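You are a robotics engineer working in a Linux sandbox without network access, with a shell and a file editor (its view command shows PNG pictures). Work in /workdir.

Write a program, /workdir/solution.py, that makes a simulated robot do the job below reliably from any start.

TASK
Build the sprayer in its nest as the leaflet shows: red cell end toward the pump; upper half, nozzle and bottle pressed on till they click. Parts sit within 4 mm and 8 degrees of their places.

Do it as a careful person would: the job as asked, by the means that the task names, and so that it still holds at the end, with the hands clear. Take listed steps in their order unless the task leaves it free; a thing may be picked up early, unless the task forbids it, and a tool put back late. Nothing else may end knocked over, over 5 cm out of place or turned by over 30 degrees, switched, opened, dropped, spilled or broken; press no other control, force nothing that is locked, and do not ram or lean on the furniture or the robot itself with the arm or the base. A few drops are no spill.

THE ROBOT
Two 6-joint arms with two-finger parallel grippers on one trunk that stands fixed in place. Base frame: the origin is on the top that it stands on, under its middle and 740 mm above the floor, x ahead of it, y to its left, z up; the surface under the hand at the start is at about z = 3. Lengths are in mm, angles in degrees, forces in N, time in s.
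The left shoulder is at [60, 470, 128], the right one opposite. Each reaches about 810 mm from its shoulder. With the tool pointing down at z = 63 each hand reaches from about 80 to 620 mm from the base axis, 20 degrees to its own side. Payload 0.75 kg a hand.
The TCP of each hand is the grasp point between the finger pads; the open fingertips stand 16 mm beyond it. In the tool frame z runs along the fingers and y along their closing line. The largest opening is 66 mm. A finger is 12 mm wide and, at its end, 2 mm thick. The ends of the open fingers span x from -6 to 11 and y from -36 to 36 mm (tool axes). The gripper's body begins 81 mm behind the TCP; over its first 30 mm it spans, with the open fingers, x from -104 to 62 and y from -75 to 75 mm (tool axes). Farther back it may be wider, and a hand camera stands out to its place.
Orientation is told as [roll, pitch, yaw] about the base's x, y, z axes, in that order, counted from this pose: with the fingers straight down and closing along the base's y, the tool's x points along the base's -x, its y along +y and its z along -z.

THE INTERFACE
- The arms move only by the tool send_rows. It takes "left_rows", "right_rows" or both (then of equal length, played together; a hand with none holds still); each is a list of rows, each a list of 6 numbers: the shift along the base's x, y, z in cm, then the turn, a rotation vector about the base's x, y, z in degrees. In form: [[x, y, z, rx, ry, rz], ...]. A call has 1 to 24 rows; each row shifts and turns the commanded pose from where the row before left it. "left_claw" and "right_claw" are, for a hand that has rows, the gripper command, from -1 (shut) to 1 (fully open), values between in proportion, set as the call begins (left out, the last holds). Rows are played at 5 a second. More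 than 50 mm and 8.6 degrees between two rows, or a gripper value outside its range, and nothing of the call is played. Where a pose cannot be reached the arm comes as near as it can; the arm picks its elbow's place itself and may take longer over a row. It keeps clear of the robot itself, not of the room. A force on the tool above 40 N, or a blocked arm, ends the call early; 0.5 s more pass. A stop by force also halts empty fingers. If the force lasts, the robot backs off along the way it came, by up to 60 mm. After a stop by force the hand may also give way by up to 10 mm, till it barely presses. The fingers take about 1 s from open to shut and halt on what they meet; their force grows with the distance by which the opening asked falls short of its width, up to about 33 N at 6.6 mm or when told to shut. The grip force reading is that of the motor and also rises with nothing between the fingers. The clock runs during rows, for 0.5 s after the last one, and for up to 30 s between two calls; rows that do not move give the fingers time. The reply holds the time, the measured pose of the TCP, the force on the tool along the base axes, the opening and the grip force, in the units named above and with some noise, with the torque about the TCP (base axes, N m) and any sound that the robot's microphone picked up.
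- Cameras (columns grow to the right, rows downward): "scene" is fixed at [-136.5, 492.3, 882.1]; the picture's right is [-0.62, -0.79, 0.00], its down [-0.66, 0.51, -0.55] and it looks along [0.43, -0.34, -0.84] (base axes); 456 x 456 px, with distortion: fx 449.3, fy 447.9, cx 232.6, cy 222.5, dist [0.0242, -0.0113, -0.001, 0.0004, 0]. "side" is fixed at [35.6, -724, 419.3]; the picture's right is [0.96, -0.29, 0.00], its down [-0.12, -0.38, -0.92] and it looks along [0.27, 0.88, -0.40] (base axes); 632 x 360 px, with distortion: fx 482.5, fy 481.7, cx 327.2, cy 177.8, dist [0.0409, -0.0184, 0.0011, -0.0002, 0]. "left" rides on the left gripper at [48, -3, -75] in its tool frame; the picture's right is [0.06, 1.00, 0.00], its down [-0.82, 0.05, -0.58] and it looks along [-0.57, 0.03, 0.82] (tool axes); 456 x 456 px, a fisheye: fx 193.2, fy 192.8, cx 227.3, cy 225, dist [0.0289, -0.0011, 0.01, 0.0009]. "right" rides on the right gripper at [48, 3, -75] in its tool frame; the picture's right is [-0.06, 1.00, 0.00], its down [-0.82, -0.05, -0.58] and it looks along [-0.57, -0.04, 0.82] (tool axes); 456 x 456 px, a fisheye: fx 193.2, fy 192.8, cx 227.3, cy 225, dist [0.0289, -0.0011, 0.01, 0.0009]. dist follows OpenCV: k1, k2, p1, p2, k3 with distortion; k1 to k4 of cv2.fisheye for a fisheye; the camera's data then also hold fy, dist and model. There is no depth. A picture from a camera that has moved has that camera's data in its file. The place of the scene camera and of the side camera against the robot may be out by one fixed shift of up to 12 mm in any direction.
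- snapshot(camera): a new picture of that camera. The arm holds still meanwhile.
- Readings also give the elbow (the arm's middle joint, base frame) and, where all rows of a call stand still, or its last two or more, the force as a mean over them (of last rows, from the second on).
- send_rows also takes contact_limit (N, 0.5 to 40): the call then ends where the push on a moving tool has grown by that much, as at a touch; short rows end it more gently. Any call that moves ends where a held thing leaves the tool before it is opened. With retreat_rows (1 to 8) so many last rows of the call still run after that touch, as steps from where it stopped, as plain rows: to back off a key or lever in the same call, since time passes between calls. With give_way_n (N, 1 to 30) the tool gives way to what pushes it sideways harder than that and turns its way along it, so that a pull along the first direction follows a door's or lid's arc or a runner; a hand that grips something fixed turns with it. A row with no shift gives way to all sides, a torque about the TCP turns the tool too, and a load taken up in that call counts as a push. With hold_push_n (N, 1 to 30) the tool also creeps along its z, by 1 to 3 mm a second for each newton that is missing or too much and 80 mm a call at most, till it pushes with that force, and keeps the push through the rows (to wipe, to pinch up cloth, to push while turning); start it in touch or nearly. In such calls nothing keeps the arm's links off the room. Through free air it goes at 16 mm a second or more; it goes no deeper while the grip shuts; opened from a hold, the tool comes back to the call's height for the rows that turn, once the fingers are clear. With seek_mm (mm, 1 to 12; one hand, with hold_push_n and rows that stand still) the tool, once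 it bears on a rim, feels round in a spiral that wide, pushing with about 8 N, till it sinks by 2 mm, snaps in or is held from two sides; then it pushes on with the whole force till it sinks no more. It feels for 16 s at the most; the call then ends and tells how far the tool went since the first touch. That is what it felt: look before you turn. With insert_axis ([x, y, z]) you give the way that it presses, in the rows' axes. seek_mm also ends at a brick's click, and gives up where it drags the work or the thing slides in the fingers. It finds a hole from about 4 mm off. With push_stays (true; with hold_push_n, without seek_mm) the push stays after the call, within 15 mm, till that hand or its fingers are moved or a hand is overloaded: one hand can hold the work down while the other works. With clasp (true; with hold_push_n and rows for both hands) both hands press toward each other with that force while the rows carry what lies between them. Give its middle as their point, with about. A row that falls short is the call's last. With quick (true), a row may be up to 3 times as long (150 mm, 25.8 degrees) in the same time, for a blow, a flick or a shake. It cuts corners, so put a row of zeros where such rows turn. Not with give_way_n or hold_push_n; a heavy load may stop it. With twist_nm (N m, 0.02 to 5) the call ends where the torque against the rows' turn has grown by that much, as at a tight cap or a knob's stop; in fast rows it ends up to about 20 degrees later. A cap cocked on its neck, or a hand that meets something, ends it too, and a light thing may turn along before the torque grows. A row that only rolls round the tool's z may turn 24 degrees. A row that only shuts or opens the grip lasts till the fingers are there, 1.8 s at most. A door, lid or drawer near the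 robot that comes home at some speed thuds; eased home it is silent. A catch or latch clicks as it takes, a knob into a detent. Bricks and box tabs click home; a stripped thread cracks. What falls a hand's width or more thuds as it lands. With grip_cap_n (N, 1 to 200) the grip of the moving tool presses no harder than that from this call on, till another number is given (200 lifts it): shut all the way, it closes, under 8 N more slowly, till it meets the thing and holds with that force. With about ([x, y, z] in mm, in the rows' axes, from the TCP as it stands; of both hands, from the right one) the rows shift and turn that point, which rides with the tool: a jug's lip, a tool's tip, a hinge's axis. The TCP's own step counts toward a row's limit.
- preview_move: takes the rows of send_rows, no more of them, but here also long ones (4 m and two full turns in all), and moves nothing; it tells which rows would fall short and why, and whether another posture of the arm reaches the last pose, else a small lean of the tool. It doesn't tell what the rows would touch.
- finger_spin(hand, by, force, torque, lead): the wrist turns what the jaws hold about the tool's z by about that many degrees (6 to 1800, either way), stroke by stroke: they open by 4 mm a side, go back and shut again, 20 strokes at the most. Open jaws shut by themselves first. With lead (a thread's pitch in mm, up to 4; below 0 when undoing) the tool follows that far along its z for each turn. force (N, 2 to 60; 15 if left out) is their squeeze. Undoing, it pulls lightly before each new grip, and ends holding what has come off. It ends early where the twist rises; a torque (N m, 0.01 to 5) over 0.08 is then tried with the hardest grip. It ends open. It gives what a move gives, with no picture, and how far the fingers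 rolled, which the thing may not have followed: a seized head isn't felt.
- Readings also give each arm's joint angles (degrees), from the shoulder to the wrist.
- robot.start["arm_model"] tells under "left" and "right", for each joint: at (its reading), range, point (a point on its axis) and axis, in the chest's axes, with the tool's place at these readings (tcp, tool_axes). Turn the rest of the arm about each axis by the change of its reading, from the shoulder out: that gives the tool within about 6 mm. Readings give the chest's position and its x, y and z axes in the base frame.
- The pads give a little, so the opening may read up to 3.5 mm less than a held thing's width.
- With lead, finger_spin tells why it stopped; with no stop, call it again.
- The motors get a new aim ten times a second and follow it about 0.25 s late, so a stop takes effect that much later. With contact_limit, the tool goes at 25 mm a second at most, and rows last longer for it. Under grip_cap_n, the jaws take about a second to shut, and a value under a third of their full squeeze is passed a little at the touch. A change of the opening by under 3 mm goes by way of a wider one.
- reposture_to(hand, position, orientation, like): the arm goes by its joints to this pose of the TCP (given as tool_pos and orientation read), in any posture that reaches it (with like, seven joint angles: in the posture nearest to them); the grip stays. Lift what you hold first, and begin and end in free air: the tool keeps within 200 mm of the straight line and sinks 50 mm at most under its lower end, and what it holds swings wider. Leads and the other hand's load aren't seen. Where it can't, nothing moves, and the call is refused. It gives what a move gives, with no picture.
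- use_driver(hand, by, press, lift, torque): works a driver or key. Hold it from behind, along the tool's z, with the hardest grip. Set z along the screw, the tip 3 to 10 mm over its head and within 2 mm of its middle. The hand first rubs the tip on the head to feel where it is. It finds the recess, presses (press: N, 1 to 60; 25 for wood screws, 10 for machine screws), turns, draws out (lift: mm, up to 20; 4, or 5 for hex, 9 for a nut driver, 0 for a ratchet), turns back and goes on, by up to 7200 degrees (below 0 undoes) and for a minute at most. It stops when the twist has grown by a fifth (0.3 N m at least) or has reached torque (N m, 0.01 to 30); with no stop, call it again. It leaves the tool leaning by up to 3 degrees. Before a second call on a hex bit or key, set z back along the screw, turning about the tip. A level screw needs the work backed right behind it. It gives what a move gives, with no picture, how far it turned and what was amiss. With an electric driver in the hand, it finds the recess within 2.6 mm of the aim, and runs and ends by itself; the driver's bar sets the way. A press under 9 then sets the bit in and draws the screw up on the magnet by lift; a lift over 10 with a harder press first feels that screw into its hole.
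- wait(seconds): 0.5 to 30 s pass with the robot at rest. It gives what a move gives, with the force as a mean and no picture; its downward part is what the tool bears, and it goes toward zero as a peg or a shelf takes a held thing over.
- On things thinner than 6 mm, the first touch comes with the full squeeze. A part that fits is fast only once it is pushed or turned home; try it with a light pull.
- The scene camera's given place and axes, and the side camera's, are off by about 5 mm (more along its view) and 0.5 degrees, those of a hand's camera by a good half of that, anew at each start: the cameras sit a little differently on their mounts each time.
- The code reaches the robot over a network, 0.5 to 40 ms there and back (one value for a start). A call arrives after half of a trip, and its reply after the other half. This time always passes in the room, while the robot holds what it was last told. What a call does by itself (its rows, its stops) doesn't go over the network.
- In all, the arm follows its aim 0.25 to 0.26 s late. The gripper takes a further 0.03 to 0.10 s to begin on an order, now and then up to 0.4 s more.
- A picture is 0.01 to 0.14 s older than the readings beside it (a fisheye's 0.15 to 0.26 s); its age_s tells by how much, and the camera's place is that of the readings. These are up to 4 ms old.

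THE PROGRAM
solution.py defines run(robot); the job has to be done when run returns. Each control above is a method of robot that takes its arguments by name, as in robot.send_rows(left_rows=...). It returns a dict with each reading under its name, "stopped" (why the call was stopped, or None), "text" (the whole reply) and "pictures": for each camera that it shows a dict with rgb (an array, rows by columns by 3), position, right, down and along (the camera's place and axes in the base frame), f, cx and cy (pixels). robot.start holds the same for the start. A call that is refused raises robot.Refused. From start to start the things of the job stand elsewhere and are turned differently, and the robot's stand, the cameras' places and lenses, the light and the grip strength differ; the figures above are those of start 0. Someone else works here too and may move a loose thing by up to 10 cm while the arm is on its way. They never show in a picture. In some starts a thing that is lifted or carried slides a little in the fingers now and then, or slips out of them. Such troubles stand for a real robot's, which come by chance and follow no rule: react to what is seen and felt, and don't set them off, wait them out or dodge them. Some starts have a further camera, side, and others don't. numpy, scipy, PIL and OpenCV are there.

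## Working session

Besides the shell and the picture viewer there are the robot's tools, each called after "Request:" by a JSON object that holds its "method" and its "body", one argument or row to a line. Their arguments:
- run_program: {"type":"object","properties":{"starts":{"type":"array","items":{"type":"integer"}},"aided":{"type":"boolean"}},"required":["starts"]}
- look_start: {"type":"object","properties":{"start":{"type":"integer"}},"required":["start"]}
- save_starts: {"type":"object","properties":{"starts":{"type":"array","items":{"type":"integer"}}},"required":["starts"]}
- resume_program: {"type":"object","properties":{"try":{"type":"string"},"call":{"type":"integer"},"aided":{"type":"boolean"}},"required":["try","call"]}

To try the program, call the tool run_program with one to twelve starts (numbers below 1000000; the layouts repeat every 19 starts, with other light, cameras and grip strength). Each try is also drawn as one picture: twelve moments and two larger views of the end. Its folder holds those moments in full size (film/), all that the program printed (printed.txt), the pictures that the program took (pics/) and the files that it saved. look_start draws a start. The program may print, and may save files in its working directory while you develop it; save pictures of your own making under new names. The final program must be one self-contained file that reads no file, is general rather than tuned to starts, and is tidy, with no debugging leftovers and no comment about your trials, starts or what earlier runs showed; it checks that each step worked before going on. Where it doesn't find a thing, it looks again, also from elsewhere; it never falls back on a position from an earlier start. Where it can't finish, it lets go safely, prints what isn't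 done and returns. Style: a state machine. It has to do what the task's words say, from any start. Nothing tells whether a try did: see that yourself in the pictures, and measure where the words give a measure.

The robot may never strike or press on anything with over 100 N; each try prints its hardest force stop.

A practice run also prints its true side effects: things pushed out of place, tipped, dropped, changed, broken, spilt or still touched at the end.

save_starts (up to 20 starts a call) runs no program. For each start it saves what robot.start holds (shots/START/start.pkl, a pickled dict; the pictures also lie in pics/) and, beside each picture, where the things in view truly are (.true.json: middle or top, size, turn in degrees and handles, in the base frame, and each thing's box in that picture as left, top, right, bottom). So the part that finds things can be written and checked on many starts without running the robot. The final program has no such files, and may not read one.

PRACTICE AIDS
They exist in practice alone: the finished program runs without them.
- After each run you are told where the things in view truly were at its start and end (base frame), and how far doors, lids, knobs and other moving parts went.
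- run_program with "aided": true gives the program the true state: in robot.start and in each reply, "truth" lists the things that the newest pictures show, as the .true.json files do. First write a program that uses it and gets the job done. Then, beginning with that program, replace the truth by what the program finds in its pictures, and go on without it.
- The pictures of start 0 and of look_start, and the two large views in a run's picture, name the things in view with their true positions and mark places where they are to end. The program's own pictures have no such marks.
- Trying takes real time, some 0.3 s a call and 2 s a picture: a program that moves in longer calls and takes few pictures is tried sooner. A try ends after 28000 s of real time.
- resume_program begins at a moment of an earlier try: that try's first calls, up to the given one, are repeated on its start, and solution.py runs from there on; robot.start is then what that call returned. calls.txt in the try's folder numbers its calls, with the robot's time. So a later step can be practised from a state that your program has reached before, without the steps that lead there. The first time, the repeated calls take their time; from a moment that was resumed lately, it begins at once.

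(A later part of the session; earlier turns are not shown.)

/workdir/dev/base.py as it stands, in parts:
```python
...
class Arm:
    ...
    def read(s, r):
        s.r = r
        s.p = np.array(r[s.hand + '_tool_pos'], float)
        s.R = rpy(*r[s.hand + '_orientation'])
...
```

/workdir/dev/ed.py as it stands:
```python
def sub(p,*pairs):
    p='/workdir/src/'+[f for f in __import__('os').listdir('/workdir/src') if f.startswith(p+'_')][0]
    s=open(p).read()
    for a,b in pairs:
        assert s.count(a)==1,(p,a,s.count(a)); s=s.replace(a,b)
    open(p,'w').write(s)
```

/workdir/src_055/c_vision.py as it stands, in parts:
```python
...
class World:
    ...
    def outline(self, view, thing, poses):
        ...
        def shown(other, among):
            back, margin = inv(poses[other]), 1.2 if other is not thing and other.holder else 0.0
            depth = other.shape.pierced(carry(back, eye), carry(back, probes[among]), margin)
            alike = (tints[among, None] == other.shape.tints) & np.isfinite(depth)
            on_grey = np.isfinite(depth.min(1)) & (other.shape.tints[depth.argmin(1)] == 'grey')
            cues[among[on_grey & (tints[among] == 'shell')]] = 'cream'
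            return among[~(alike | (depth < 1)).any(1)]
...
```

```bash
cd /workdir && python - <<'E'
exec(open('dev/ed.py').read())
sub('c',("alike = (tints[among, None] == other.shape.tints) & np.isfinite(depth)","alike = (tints[among, None] == other.shape.tints) & np.isfinite(depth) & (other is thing or not thing.holder)"))
E
(for v in 0.45 0.35; do python dev/replay_close.py . "(0.75 if thing in things else 0.62)=>(0.75 if thing in things else $v)" | cut -c1-200; done) > /tmp/a.txt &
(for v in 0.62 0.45 0.35; do python dev/replay_slot.py "05[145]_*" "muzzle plate" "(0.75 if thing in things else 0.62)=>(0.75 if thing in things else $v)" | tail -1; done) > /tmp/b.txt; wait; cat /tmp/a.txt /tmp/b.txt
```

```text
050_start61 [-4.  -4.3 -4.5 -3.8] [-0.5 -4.5  2.7] [0.87 0.94 0.92 0.87] L [3.6 3.4 3.4 3.4 3.7] U [-0.5 -1.  -1.3 -0.4]
050_start68 [-2.1 -2.2 -2.5 -0.8] [-0.1 -2.5 -0.1] [0.88 0.87 0.86 0.83] L [ 0.5  0.5  0.5  0.5 -0.5] U [-1.5 -1.7 -2.2 -1.4]
050_start73 [-1.8 -2.4 -2.3] [-0.2 -2.3  1.8] [0.92 0.98 0.94] L [0.4 0.3 0.3 0.3] U [-1.3 -2.  -2.1]
051_start87 [-0.5 -1.4 -1.9  0.5] [-1.  -1.9  1.4] [0.81 0.86 0.86 0.82] L [ 0.2  0.2  0.2  0.2 -1.6] U [-0.2 -1.3 -1.9 -1.4]
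054_start94 [-2.7 -2.9 -2.6] [-1.  -2.6  1.8] [0.79 0.79 0.79] L [0.3 0.3 0.3 0.3] U [-2.3 -2.3 -2.4]
054_start98 [-2.7 -2.1 -2.8 -2.4] [ 0.3 -2.8 -0.1] [0.94 0.9  0.91 0.68] L [0.6 0.6 0.6 0.6 0.6] U [-1.8 -1.4 -2.4 -1.9]
055_start107 [-2.  -2.6 -2.6] [ 0.3 -2.6  2.3] [0.96 0.91 0.89] L [0.5 0.4 0.4 0.4] U [-1.4 -2.3 -2.4]
n 47 mean [ 0.   -0.06  1.24  0.42 -0.82 -1.04] std [0.65 1.36 0.66 0.62 1.36 1.06] scores [0.89 0.9  0.9 ] [0.77 0.79 0.79]
050_start61 [-4.  -4.3 -4.5 -3.8] [-0.5 -4.5  2.7] [0.87 0.94 0.92 0.87] L [3.6 3.4 3.4 3.4 3.7] U [-0.5 -1.  -1.3 -0.4]
050_start68 [-2.1 -2.2 -2.5 -0.8] [-0.1 -2.5 -0.1] [0.88 0.87 0.86 0.83] L [ 0.5  0.5  0.5  0.5 -0.5] U [-1.5 -1.7 -2.2 -1.4]
050_start73 [-1.8 -2.4 -2.3] [-0.2 -2.3  1.8] [0.92 0.98 0.94] L [0.4 0.3 0.3 0.3] U [-1.3 -2.  -2.1]
051_start87 [-0.5 -1.4 -1.9  0.5] [-1.  -1.9  1.4] [0.81 0.86 0.86 0.82] L [ 0.2  0.2  0.2  0.2 -1.6] U [-0.2 -1.3 -1.9 -1.4]
054_start94 [-2.7 -2.9 -2.6] [-1.  -2.6  1.8] [0.79 0.79 0.79] L [0.3 0.3 0.3 0.3] U [-2.3 -2.3 -2.4]
054_start96 [-2.2 -2.1 -1.9] [ 0.9 -1.9  0.1] [0.88 0.88 0.9 ] L [1.7 1.7 1.7 1.7] U [-0.3 -0.5 -0.3]
054_start98 [-2.7 -2.1 -2.8 -2.4] [ 0.3 -2.8 -0.1] [0.94 0.9  0.91 0.68] L [0.6 0.6 0.6 0.6 0.6] U [-1.8 -1.4 -2.4 -1.9]
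055_start107 [-2.  -2.6 -2.6] [ 0.3 -2.6  2.3] [0.96 0.91 0.89] L [0.5 0.4 0.4 0.4] U [-1.4 -2.3 -2.4]
n 47 mean [-0.01 -0.16  1.23  0.42 -0.71 -1.04] std [0.64 1.38 0.66 0.62 1.39 1.06] scores [0.89 0.9  0.91] [0.77 0.79 0.79]
n 179 mean 0.53 std 1.39 >2 0.09
n 179 mean 0.6 std 1.32 >2 0.08
n 179 mean 0.73 std 1.52 >2 0.12
```

```bash
cd /workdir; ls; wc -l src/*; cat mk.sh; cat src/g_job.py
```

```text
__pycache__
dev
mk.sh
mont.py
old
pics
runs
shots
solution.py
src
src_044
src_046
src_048
src_049
src_050
src_051
src_054
src_055
start0
v.png
v2.png
x1.py
  129 src/a_geom.py
   82 src/b_shapes.py
  266 src/c_vision.py
  240 src/d_arm.py
  113 src/e_parts.py
  452 src/f_cell.py
  547 src/g_job.py
 1829 total
#!/bin/sh
cd /workdir; cat src/[a-h]_*.py dev/devlog.py $3 > solution.py; [ -n "$1" ] && echo "RESUME = ('$1', $2)" >> solution.py; python -m py_compile solution.py


# ---------------------------------------------------------------- the job

class Job(Bench):
    """The state machine. Each state is a method that gives the next one, or raises Trouble."""

    PATIENCE, GROOVE = 11, 2.2

    def __init__(self, robot):
        super().__init__(robot)
        self.thing, self.arm, self.parking = self.nest, None, None
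        self.stocked = [thing for thing in self.things.values() if thing.part.stock is not None]
        self.setbacks = dict.fromkeys(self.world.things, 0)
        self.inspected, self.nudges, self.centrings, self.verdicts, self.done = False, 0, 0, {}, False

    def run(self, state=None):
        state = state or self.take_bearings
        while state:
            dbg('STATE', state.__name__, self.thing.name, 'call', len(self.robot.log) - 1)  #DEV
            checkpoint(self, state.__name__)  #DEV
            try:
                state = state()
            except (Trouble, self.robot.Refused) as trouble:
                print('Setback:', trouble)
                dbg('SETBACK', trouble)  #DEV
                self.setbacks[self.thing] += 1
                onward = self.recover if self.setbacks[self.thing] <= self.PATIENCE else self.give_up
                state = {self.give_up: self.withdraw, self.withdraw: None}.get(state, onward)

    # ---- where things belong

    def target(self, thing):
        housing = self.lower.pose if self.lower in self.seated and thing is not self.lower else self.nest.pose @ HOUSING_IN_NEST
        return housing @ thing.part.seat

    def offset(self, thing):
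        """How far a part is from its place, along and about its own axes."""
        return gap(inv(self.target(thing)) @ thing.pose, np.eye(4)) * thing.freedom

    def sits(self, thing, aside, proud, askew):
        """Whether the pictures put a part this near to its place."""
        off = self.offset(thing)
        dbg('   offset', thing.name, off.round(1), self.robot.rel(thing.name))  #DEV
        return norm(off[:2]) < aside and off[2] < proud and norm(off[3:]) < askew

    def latches(self):
        """The seated parts that should each have given one click."""
        return [thing for thing in self.seated if thing is self.upper or thing.part.entry is not None]

    def book(self, thing):
        """Count a part as seated."""
        self.seated.append(thing)
        if thing is self.lower:
            thing.freedom = np.array([1, 1, 0, 0, 0, 1.0])
            self.world.suppose(thing, frame((*thing.own[:2, 3], HOUSING_IN_NEST[2, 3]), (0, 0, heading(thing.own))), np.ones(6))
        if thing is self.upper:
            self.upper.known, self.lower.shape = False, CLOSED

    def unbook(self, thing):
        """Count a part as lying loose about its seat."""
        self.seated.remove(thing)
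        if thing is self.lower:
            thing.freedom, self.verdicts = np.ones(6), {}
        if thing is self.upper:
            self.lower.shape = LOWER
        self.world.suppose(thing, self.target(thing), np.full(6, 2))

    def miss(self, *things):
        """Count parts that are not seen in their seats as lost."""
        for self.thing in things:
            self.unbook(self.thing)
            self.thing.known = False
        raise Trouble('the %s has left its seat' % self.thing.name)

    def patch(self, thing, pose, margin):
        """Points that cover the ground under a thing and a margin round it."""
        low, high = thing.shape.points.min(0) - margin, thing.shape.points.max(0) + margin
        spread = [np.linspace(low[k], high[k], int((high[k] - low[k]) / 6) + 2) for k in range(3)]
        grid = np.stack(np.meshgrid(*spread), -1).reshape(-1, 3)
        return np.unique((carry(pose, grid) * [1, 1, 0] / 6).round(), axis=0) * 6

    def in_the_way(self, thing):
        return self.relief(self.patch(thing, thing.pose, 20), [(LOWER, self.target(self.lower))]).max() > 0

    def free_places(self, thing):
        """Poses in which a part can be put down on level ground, clear of everything else; the nearest first."""
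        bodies = [(other.shape, other.pose) for other in self.others(thing) + [self.nest]] + [(LOWER, self.target(self.lower))]
        spots = [carry(self.nest.own, (x, y, 0)) for x in range(-200, 261, 25) for y in range(-150, 451, 25)]
        spots.sort(key=lambda spot: norm(spot - self.nest.own[:3, 3]) + 0.5 * norm(spot - thing.pose[:3, 3])
                   + 2 * max(230 - norm(spot), 0))
        aim = heading(self.target(thing))
        for spot in spots:
            if np.ptp(self.relief(spot + box(-18, 18, -18, 18, 0, 0), bodies)) < 0.5:
                for yaw in (aim, aim + 90, aim - 90, heading(thing.pose)):
                    pose = frame(spot, (0, 0, yaw)) @ thing.part.rest
                    points = self.patch(thing, pose, 22)
                    ground = self.relief(points, bodies)
                    if np.ptp(ground) < 0.5 and ground[0] < 10 and not self.intrusion(points):
                        yield raised(pose, ground[0])

    def relay(self, thing):
        """The best free place to put a part down at on its way to its seat: the cost, the way there, the pose."""
        best = 12, None, None
        for number, pose in enumerate(itertools.islice(self.free_places(thing), 60)):
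            onward = self.plan(thing, pose, self.target(thing))[0] + number / 30
            if onward < best[0]:
                cost, way = self.plan(thing, thing.pose, pose)
                best = min(best, (cost + onward, way, pose), key=lambda option: option[0])
            if best[0] < 1 + number / 8:
                break
        return best

    def place_within_reach(self, arm):
        """A free place that the arm can reach with what it holds, or None; a nozzle or bottle goes back on the tray."""
        part = arm.held.part
        cradle = [] if part.entry is None else [self.nest.own @ part.stock]
        poses = itertools.chain(cradle, itertools.islice(self.free_places(arm.held), 200))
        tools = ((pose, pose @ self.carriage(arm)) for pose in poses)
        return next((pose for pose, tool in tools if arm.posture(tool, 3) is not None and self.cramped(tool) < 20), None)

    # ---- steps that several states share

    def holding(self, height, shift=(0, 0, 0)):
        """The tool pose that has the held part at a height over its place, shifted along its own axes."""
        return raised(self.target(self.thing) @ frame(shift), height) @ inv(self.thing.own)

    def run_up(self, thing, back, height=0.3, aside=0.0):
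        """The tool pose that has a held nozzle or bottle this far short of its place, slewed to clear the robot's stand."""
        entry = thing.part.entry
        tip, shift = entry * (thing.shape.points @ entry).max(), np.cross((0, 0, aside), entry) - entry * back + (0, 0, height)
        for slew in sorted(range(-20, 21), key=abs):
            pose = self.target(thing) @ frame(tip + shift, (0, 0, slew)) @ frame(-tip)
            if norm(carry(pose, thing.shape.points)[:, :2]).min() > self.STAND:
                break
        return pose @ inv(thing.own)

    def pick_up(self, way):
        self.arm = way[0]
        self.pinch(self.thing, *way)
        self.nudges, self.verdicts = 0, {}
        self.rise(self.arm)
        self.watch(self.arm)

    def rise(self, arm):
        """Lift the hand; a nozzle or bottle that is on the sprayer is first drawn off it."""
        thing = arm.held
        if thing and thing.part.entry is not None and norm(self.offset(thing)[:3]) < thing.part.free - 4:
            self.draw_off(arm)
        self.hover(arm, raised(arm.pose(), 10), 4, learn=0)
        self.hover(arm, raised(arm.pose(), max(70 - arm.pose()[2, 3], 0)), 15, still=2)

    def draw_off(self, arm):
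        """Take the held nozzle or bottle back along its way on, till it is clear."""
        part = arm.held.part
        if self.offset(arm.held)[:3] @ part.entry > -10:
            arm.go(self.run_up(arm.held, 12), 3, learn=0)
        arm.go(self.run_up(arm.held, part.free), 4, still=2, learn=0.3)

    def thrust(self, aside):
        """Line the held nozzle or bottle up and move it along its way on, till it clicks, is blocked or strays."""
        arm, thing, part = self.arm, self.thing, self.thing.part
        arm.settle(self.run_up(thing, part.free, aside=aside), 0.6, (1, 1, 1, 0.4, 0.4, 0.4))
        self.sits(thing, 0, 0, 0)  #DEV
        way, idle, free_sag = self.target(thing)[:3, :3] @ part.entry, None, arm.sag
        for back in np.r_[np.linspace(part.free, 3, round(part.free / 3))[1:], 1:-22:-2]:
            arm.go(self.run_up(thing, back, aside=aside), 5, still=2 + int(back < 2), learn=0.4 * (back > 2))
            dbg('   push', self.offset(thing).round(1), arm.force.round(1))  #DEV
            idle, ahead = arm.force if idle is None else idle, self.offset(thing)[:3] @ part.entry
            stray = norm(np.cross(gap(self.run_up(thing, -ahead, aside=aside), arm.pose())[:3], way))
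            if (idle - arm.force) @ way > 13 or ahead > 8 or stray > 4.6 or self.world.clicks != len(self.latches()):
                break
        arm.sag = free_sag
        self.jostle(2.5)

    def tap(self, shift, lookout=None):
        """Line the held part up over its seat and lower it till it touches. It must not hide its groove from the camera."""
        arm, thing, ledge = self.arm, self.thing, self.thing.part.ledge
        weight, height = (1, 1, 0.25, *[0.2 if ledge else 1.3] * 3), 7 if ledge else 8
        if self.offset(thing)[2] < thing.part.free - 2:
            arm.go(raised(arm.pose(), thing.part.free + 2 - self.offset(thing)[2]), 5, still=1, learn=0)
        arm.go(self.holding(thing.part.free, (*ledge[0][:2], shift[2]) if ledge else shift), 8, still=2)
        self.watch(arm, lookout)
        if ledge:
            arm.go(self.holding(thing.part.free, shift), 5, still=2, learn=0.3)
        else:
            arm.settle(self.holding(thing.part.free, shift), 1.5, weight)
            arm.go(moved(self.holding(0, shift), arm.sweep(height)), 5, still=2, learn=0.3)
            self.watch(arm, lookout)
        arm.settle(moved(self.holding(0, shift), arm.sweep(height)), 0.5 if ledge else 0.6, weight)
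        arm.touch_down(max(self.offset(thing)[2], height) + 10, 5)
        self.jostle()

    def bring(self, shift=(0, 0, 0)):
        """Carry the held part to just over its seat."""
        self.travel(self.arm, self.holding(self.thing.part.free + 22, shift))
        lookout = self.post_lookout(self.arm, self.target(self.thing)) if self.thing is self.upper else None
        if lookout:
            self.world.loosen(self.thing, np.full(6, 1.5))
        self.watch(self.arm, lookout)
        self.hover(self.arm, self.holding(self.thing.part.free + 9, np.divide(shift, 2)), 12, still=2)
        return lookout

    def seating(self):
        """The state that takes the held part on."""
        part = self.thing.part
        if self.parking is not None:
            return self.park
        if self.thing is self.upper:
            return self.close
        return self.push if part.entry is not None else self.slot if part.ledge else self.bed if part.drop else self.lay

    # ---- states

    def take_bearings(self):
        """Calibrate both hand cameras on their fingers and on the nest."""
        views = {}
        for arm in self.arms:
            arm.sync()
            for _ in range(4):
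                views[arm] = arm.snap()
                if self.calibrate(arm, views[arm]):
                    break
                arm.go(moved(arm.pose(), (-30, 0, 0)), still=3, opening=66)
            else:
                views[arm] = arm.snap()
        for arm in reversed(self.arms):
            inward = -np.sign(arm.pivots[0, 1])
            for y, enough in ((-130, 0.87), (0, 0.82), (-250, 0.75), (100, 0.7), (None, 0.65)):
                if self.orient(arm, views[arm], enough) or y is None:
                    break
                self.travel(arm, frame((self.nest.own[0, 3] + 20 if self.nest.known else 240, inward * y, 200)) @ DOWN)
                views[arm] = arm.snap()
        if not self.nest.known:
            raise Trouble('the nest was not found')
        for thing in self.things.values():
            thing.own = self.nest.own @ frame((0, 280 * (thing in (self.lower, self.upper)), 0))
        return self.choose

    def choose(self):
        """Take the leaflet's next part; but first clear the nest, and look the inside over before it is closed."""
        for thing in self.stocked:
            self.world.suppose(thing, self.nest.own @ thing.part.stock, (1, 1, 0.3, 0.5, 0.5, 1))
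        if self.world.clicks < len(self.latches()):
            return self.press
        todo = [thing for thing in self.things.values() if thing not in self.seated]
        if not todo:
            return self.review
        self.thing, self.parking = todo[0], None
        if self.thing is self.upper and not self.inspected:
            return self.find if not self.upper.known else self.move_aside if self.in_the_way(self.upper) else self.inspect
        if self.thing is self.lower and self.lower.known:
            for thing in (self.things['cell'], self.things['pump'], self.upper):
                if thing not in self.seated and (not thing.known or self.in_the_way(thing)):
                    self.thing = thing
                    return self.move_aside if thing.known else self.find
        return self.fetch if self.thing.known else self.find

    def find(self):
        """Find the part; a lower half, cell or pump that lies about its seat may not have to be taken up again."""
        thing, self.arm = self.thing, self.search(self.thing)
        if self.arm is None:
            print('The %s was not found.' % thing.name)
            return self.give_up
        unchecked = (thing is self.lower or self.lower in self.seated and thing.part.drop) and thing not in self.verdicts
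        return self.check if unchecked and self.sits(thing, 6, 9, 16) else self.choose

    def fetch(self):
        """Pick the part up for its seat."""
        thing = self.thing
        self.stocked = [other for other in self.stocked if other is not thing]
        cost, way = self.plan(thing, thing.pose, self.target(thing))
        if cost > 5 and thing.part.entry is None and self.relay(thing)[0] + 2 < min(cost, 11):
            return self.move_aside
        if way is None:
            thing.known = False
            raise Trouble('the %s lies where no hand can take it' % thing.name)
        self.pick_up(way)
        return self.seating()

    def move_aside(self):
        """Pick the part up for a free place from which it can go on to its seat."""
        _, way, self.parking = self.relay(self.thing)
        if way is None:
            self.thing.known = False
            raise Trouble('the %s cannot be moved to a free place' % self.thing.name)
        self.pick_up(way)
        return self.park

    def park(self):
        """Put the held part down at its free place."""
        arm, thing = self.arm, self.thing

        def tool(height):
            return raised(self.parking, height) @ self.carriage(arm)
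        self.travel(arm, tool(65 if self.dangles(arm) else 30))
        self.look(arm, thing)
        arm.go(tool(8), 8, still=2)
        arm.settle(tool(7), 1.5)
        arm.touch_down(25, 3)
        self.let_go(arm)
        self.world.suppose(thing, self.parking, (2, 2, 1, 1, 1, 2))
        return self.choose

    def lay(self):
        """Lower the lower half into the nest; where it does not go down, lift it, look and try again."""
        shift = np.zeros(3)
        self.bring()
        for _ in range(4):
            self.tap(shift)
            self.watch(self.arm)
            if self.sits(self.lower, 5, 6.5, 4):
                return self.release
            shift[:2] = np.clip(shift[:2] - 0.4 * self.offset(self.lower)[:2], -2, 2)
        raise Trouble('the lower half does not go down into the nest')

    def close(self):
        """Lower the upper half on to the lower one, under the other hand's camera, till it sinks over the plates."""
        lookout, aim = self.bring(), np.array([-0.2, 0.8, 0])
        self.inspected, shift = False, aim.copy()
        for attempt, probe in enumerate(np.outer((0, 0, -1.5, 1.5, -3, 3, 0), (0, 1, 0))):
            self.tap(shift + probe, lookout)
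            if self.world.clicks > 0:
                return self.release
            self.watch(self.arm, lookout)
            if self.sits(self.upper, 3.2 + norm(probe), 4.8 if attempt < 6 else 8, 4):
                return self.release
            shift[:2] = np.clip(shift + 0.5 * (aim + probe - self.offset(self.upper)[:3]), -2.5, 2.5)[:2]
        raise Trouble('the upper half does not go down on the lower one')

    def bed(self):
        """Lower the cell or pump as far into its bed as the fingers can go, and let it settle."""
        arm, part = self.arm, self.thing.part
        self.bring()
        arm.go(self.holding(part.free), 8, still=2)
        self.watch(arm)
        arm.go(self.holding(part.drop + 1), 4, still=2, learn=0.3)
        self.watch(arm)
        arm.settle(self.holding(part.drop), 0.55, (1, 1, 0.4, 0.2, 0.2, 0.3))
        self.let_go(arm, 1.5)
        return self.check

    def nudge(self):
        """Push a cell or pump whose end has come to rest on a rim along its bed, till it drops in."""
        thing, off = self.thing, self.offset(self.thing)
        self.nudges += 1
        length, _, radius = thing.shape.points.max(0)
        high_end = np.sign(off[0] - off[4])
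        start = carry(thing.part.seat, (high_end * (length + 14), off[1], radius + 2.5))
        arm = self.point_at(start, self.arm)
        if arm:
            self.arm, tool = arm, moved(arm.pose(), carry(self.lower.pose, start) - carry(arm.pose(), FINGERTIP))
            arm.go(tool, 4, still=1, learn=0.3)
            arm.settle(tool, 1, (0.5, 0.5, 1, 0.3, 0.3, 0.3))
            arm.go(moved(tool, -14 * high_end * self.target(thing)[:3, 0]), 2, still=2, learn=0)
            arm.ease()
            self.hover(arm, raised(arm.pose(), 10), 4, learn=0)
            self.hover(arm, raised(arm.pose(), 25), 15, still=4, opening=66)
        return self.check

    def slot(self):
        """Set the collar or a plate into its groove. Its height there is felt against that on the ground beside it."""
        arm, thing = self.arm, self.thing
        beside, step = thing.part.ledge
        across = unit(np.array(beside))
        self.bring(13 * across)
        for _ in range(2):
            self.tap(np.add(beside, (0, 0, 2)))
            if self.offset(thing)[2] < step + 2.5:
                break
        on_ledge, before, shift = arm.q, arm.q, 0.7 * across * np.sign(across @ thing.part.seat[:3, 3])

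        def height(q):
            return (arm.pose(q) @ thing.own)[2, 3]
        for attempt, probe in enumerate(np.outer((0, 0, -1.3, 1.3, 0), across)):
            shift[2] = np.clip(height(on_ledge) - step - self.target(thing)[2, 3], -2.5, 4)
            self.tap(shift + probe)
            self.watch(arm)
            proud, sunk = height(arm.q) - height(on_ledge) + step, height(before) - height(arm.q)
            dbg('   felt', round(proud, 2), round(sunk, 2))  #DEV
            off = self.offset(thing)[:3]
            signs = [abs(proud) < 0.8, attempt > 0 and abs(sunk - self.GROOVE) < 0.75, abs(off @ across) < 1.2, off[2] < 2.3]
            if self.sits(thing, 3.2, 8, 10) and sum(signs) > 1 and (attempt or abs(proud) < 1.3):
                return self.release
            before = arm.q
            shift[:2] = np.clip(shift + 0.45 * (probe - off), -3, 3)[:2]
        raise Trouble('the %s does not go down into its groove' % thing.name)

    def push(self):
        """Push the held nozzle or bottle on till it clicks; one that meets a rim is drawn back and lined up again."""
        arm, thing, part = self.arm, self.thing, self.thing.part
        self.travel(arm, self.run_up(thing, part.free, 30))
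        self.watch(arm)
        self.hover(arm, self.run_up(thing, part.free, 10), 10, still=2)
        self.watch(arm)
        arm.settle(self.run_up(thing, part.free, 8), 1)
        for probe in (0, 1.5, -1.5):
            self.draw_off(arm)
            if self.world.clicks == len(self.latches()):
                self.watch(arm)
                self.thrust(probe)
            if self.world.clicks > len(self.latches()):
                return self.release
            if self.world.clicks < len(self.latches()):
                raise Trouble('a latch has come undone')
        raise Trouble('the %s does not click' % thing.name)

    def release(self):
        """Let go of a part that is in its place."""
        self.let_go(self.arm)
        return self.check

    def check(self):
        """See that the part that was let go lies in its seat. A click is proof enough."""
        thing = self.thing
        self.jostle()
        self.world.suppose(thing, self.target(thing), (2.5, 2.5, 3, 6, 6, 4) if thing.part.drop else np.full(6, 2))
        if thing is self.upper or thing.part.entry is not None:
            self.book(thing)
            return self.press if thing is self.upper else self.choose
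        limits = (5, 4, 2.6) if thing is self.lower else (4.2, 2.7, 7) if thing.part.drop else (3.5, 3, 7)
        seen = self.look(self.arm, thing) if thing is not self.lower else {}
        for turn, enough in ((0, 0.8 if thing.part.ledge else 1), (40, 0.6), (-40, 0.6), (None, 0.55)):
            if seen.get(thing, 0) > enough and self.sits(thing, *limits):
                self.book(thing)
                self.verdicts[thing] = True
                return self.choose if self.lower in seen else self.inspect
            if turn is not None:
                seen = self.survey(carry(thing.pose, thing.shape.points.mean(0)), turn, thing, slant=22 * bool(thing.part.drop))
        thing.known = thing in seen
        if thing.known and thing.part.drop and self.nudges < 2 and self.sits(thing, 6, 9, 16):
            return self.nudge
        self.verdicts[thing] = False
        raise Trouble('the %s does not lie in its seat' % thing.name)

    def inspect(self):
        """See that the lower half still lies in the nest and, before it is closed, that all parts still lie in it."""
        closing, housing_seen = self.thing is self.upper, False
        doubted = [thing for thing in self.seated if closing and thing is not self.lower and not self.verdicts.get(thing)]
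        for turn, y in ((0, 10), (40, -50), (-40, 60)):
            for thing in doubted:
                self.world.suppose(thing, self.target(thing), np.full(6, 1.5))
            seen = self.survey(carry(self.lower.pose, (-35, y, 0)), turn, *doubted)
            if seen.get(self.lower, 0) > 0.55:
                housing_seen = True
                doubted = [thing for thing in doubted if not (seen.get(thing, 0) > 0.55 and self.sits(thing, 4.5, 3.5, 8))]
                if not doubted:
                    self.inspected = closing
                    return self.choose
        return self.miss(*doubted if housing_seen else [self.lower])

    def press(self):
        """Press the upper half home with shut fingertips; if a click is still missing, the last latch is done over."""
        self.thing, before = self.upper, self.world.clicks
        for point in PRESS_POINTS:
            arm = self.point_at(point, self.arm)
            if arm:
                self.arm = arm
                arm.touch_down(18, 16)
                self.hover(arm, raised(arm.pose(), 25), 8, learn=0)
                if self.world.clicks >= min(before + 1, len(self.latches())):
                    return self.choose
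        self.thing = self.latches()[-1]
        self.unbook(self.thing)
        raise Trouble('the %s has not clicked' % self.thing.name)

    def review(self):
        """Look the finished sprayer over."""
        outer = [self.things['nozzle'], self.things['bottle']]
        doubted = list(outer)
        for turn in (0, 40, -40):
            self.jostle(1.5)
            for thing in outer:
                self.world.suppose(thing, self.target(thing), np.full(6, 1.5))
            seen = self.survey(carry(self.lower.pose, (-40, -30, 0)), turn, *outer)
            doubted = [thing for thing in doubted if not (thing in seen and self.sits(thing, 4, 4, 8))]
            if not doubted:
                self.done = self.sits(self.lower, 4, 1, 2.5)
                return self.withdraw if self.sits(self.lower, 1.5, 1, 2.5) or self.centrings > 1 else self.centre
        print('The %s has clicked, but is not seen in its place.' % doubted[0].name)
        return self.withdraw

    def centre(self):
        """Bring the sprayer to the middle of the nest's play, by closing the fingers where its handle belongs."""
        self.thing, self.centrings = self.lower, self.centrings + 1
        way = self.plan(self.upper, self.target(self.lower), self.target(self.lower))[1]
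        if way is None:
            return self.withdraw
        arm, grip, hold, _ = way

        def over(height):
            return raised(self.target(self.lower), height) @ hold
        self.travel(arm, over(40), opening=grip.width + 2 * grip.room)
        self.look(arm)
        arm.go(over(14), 10, still=2)
        self.look(arm)
        arm.go(over(0), 5, still=2, learn=0.3)
        arm.settle(over(0), 0.6, (1, 1, 0.6, 0.6, 0.6, 1.2))
        arm.play([], 8, opening=grip.width - 5)
        self.let_go(arm)
        return self.choose

    def recover(self):
        """Get the hands free of whatever went wrong, and go on from what is left."""
        for arm in self.arms:
            arm.play([], 3)
            if arm.held and arm.opening < arm.grip.width - 4.2:
                self.world.suppose(arm.held, arm.held.pose, np.ones(6))
                arm.held.known, arm.held = False, None
            if arm.held and self.world.clicks > len(self.latches()):
                return self.release
            if arm.pose()[2, 3] < 65:
                self.rise(arm)
        if not self.nest.known:
            return self.take_bearings
        self.jostle(2.5 * (self.lower in self.seated))
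        if not (self.arm and self.arm.held):
            inner = self.lower in self.seated and (self.thing.part.drop or self.thing.part.ledge)
            return self.inspect if inner else self.choose
        undone = self.world.clicks < len(self.latches()) or self.thing is self.upper and not self.inspected
        if self.parking is None and (undone or self.dangles(self.arm) or self.setbacks[self.thing] % 3 == 0):
            self.parking = self.place_within_reach(self.arm)
            if self.thing is self.lower:
                self.things['cell'].known = self.things['pump'].known = False
        return self.seating()

    def give_up(self):
        """Put down what is held."""
        for arm in self.arms:
            if arm.held and self.world.clicks <= len(self.latches()):
                self.rise(arm)
                self.arm, self.thing, self.parking = arm, arm.held, self.place_within_reach(arm)
                if self.parking is not None:
                    self.park()
        return self.withdraw

    def withdraw(self):
        """Say what is not done, let go and take both hands away."""
        todo = [name for name, thing in self.things.items() if thing not in self.seated]
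        print('The sprayer is built.' if self.done else 'Not done: ' + (', '.join(todo) or 'not all parts hold or sit well'))
        for arm in self.arms:
            if arm.held:
                arm.touch_down(120, 3)
                self.let_go(arm)
        for arm in self.arms:
            self.send_home(arm)
        return None
```

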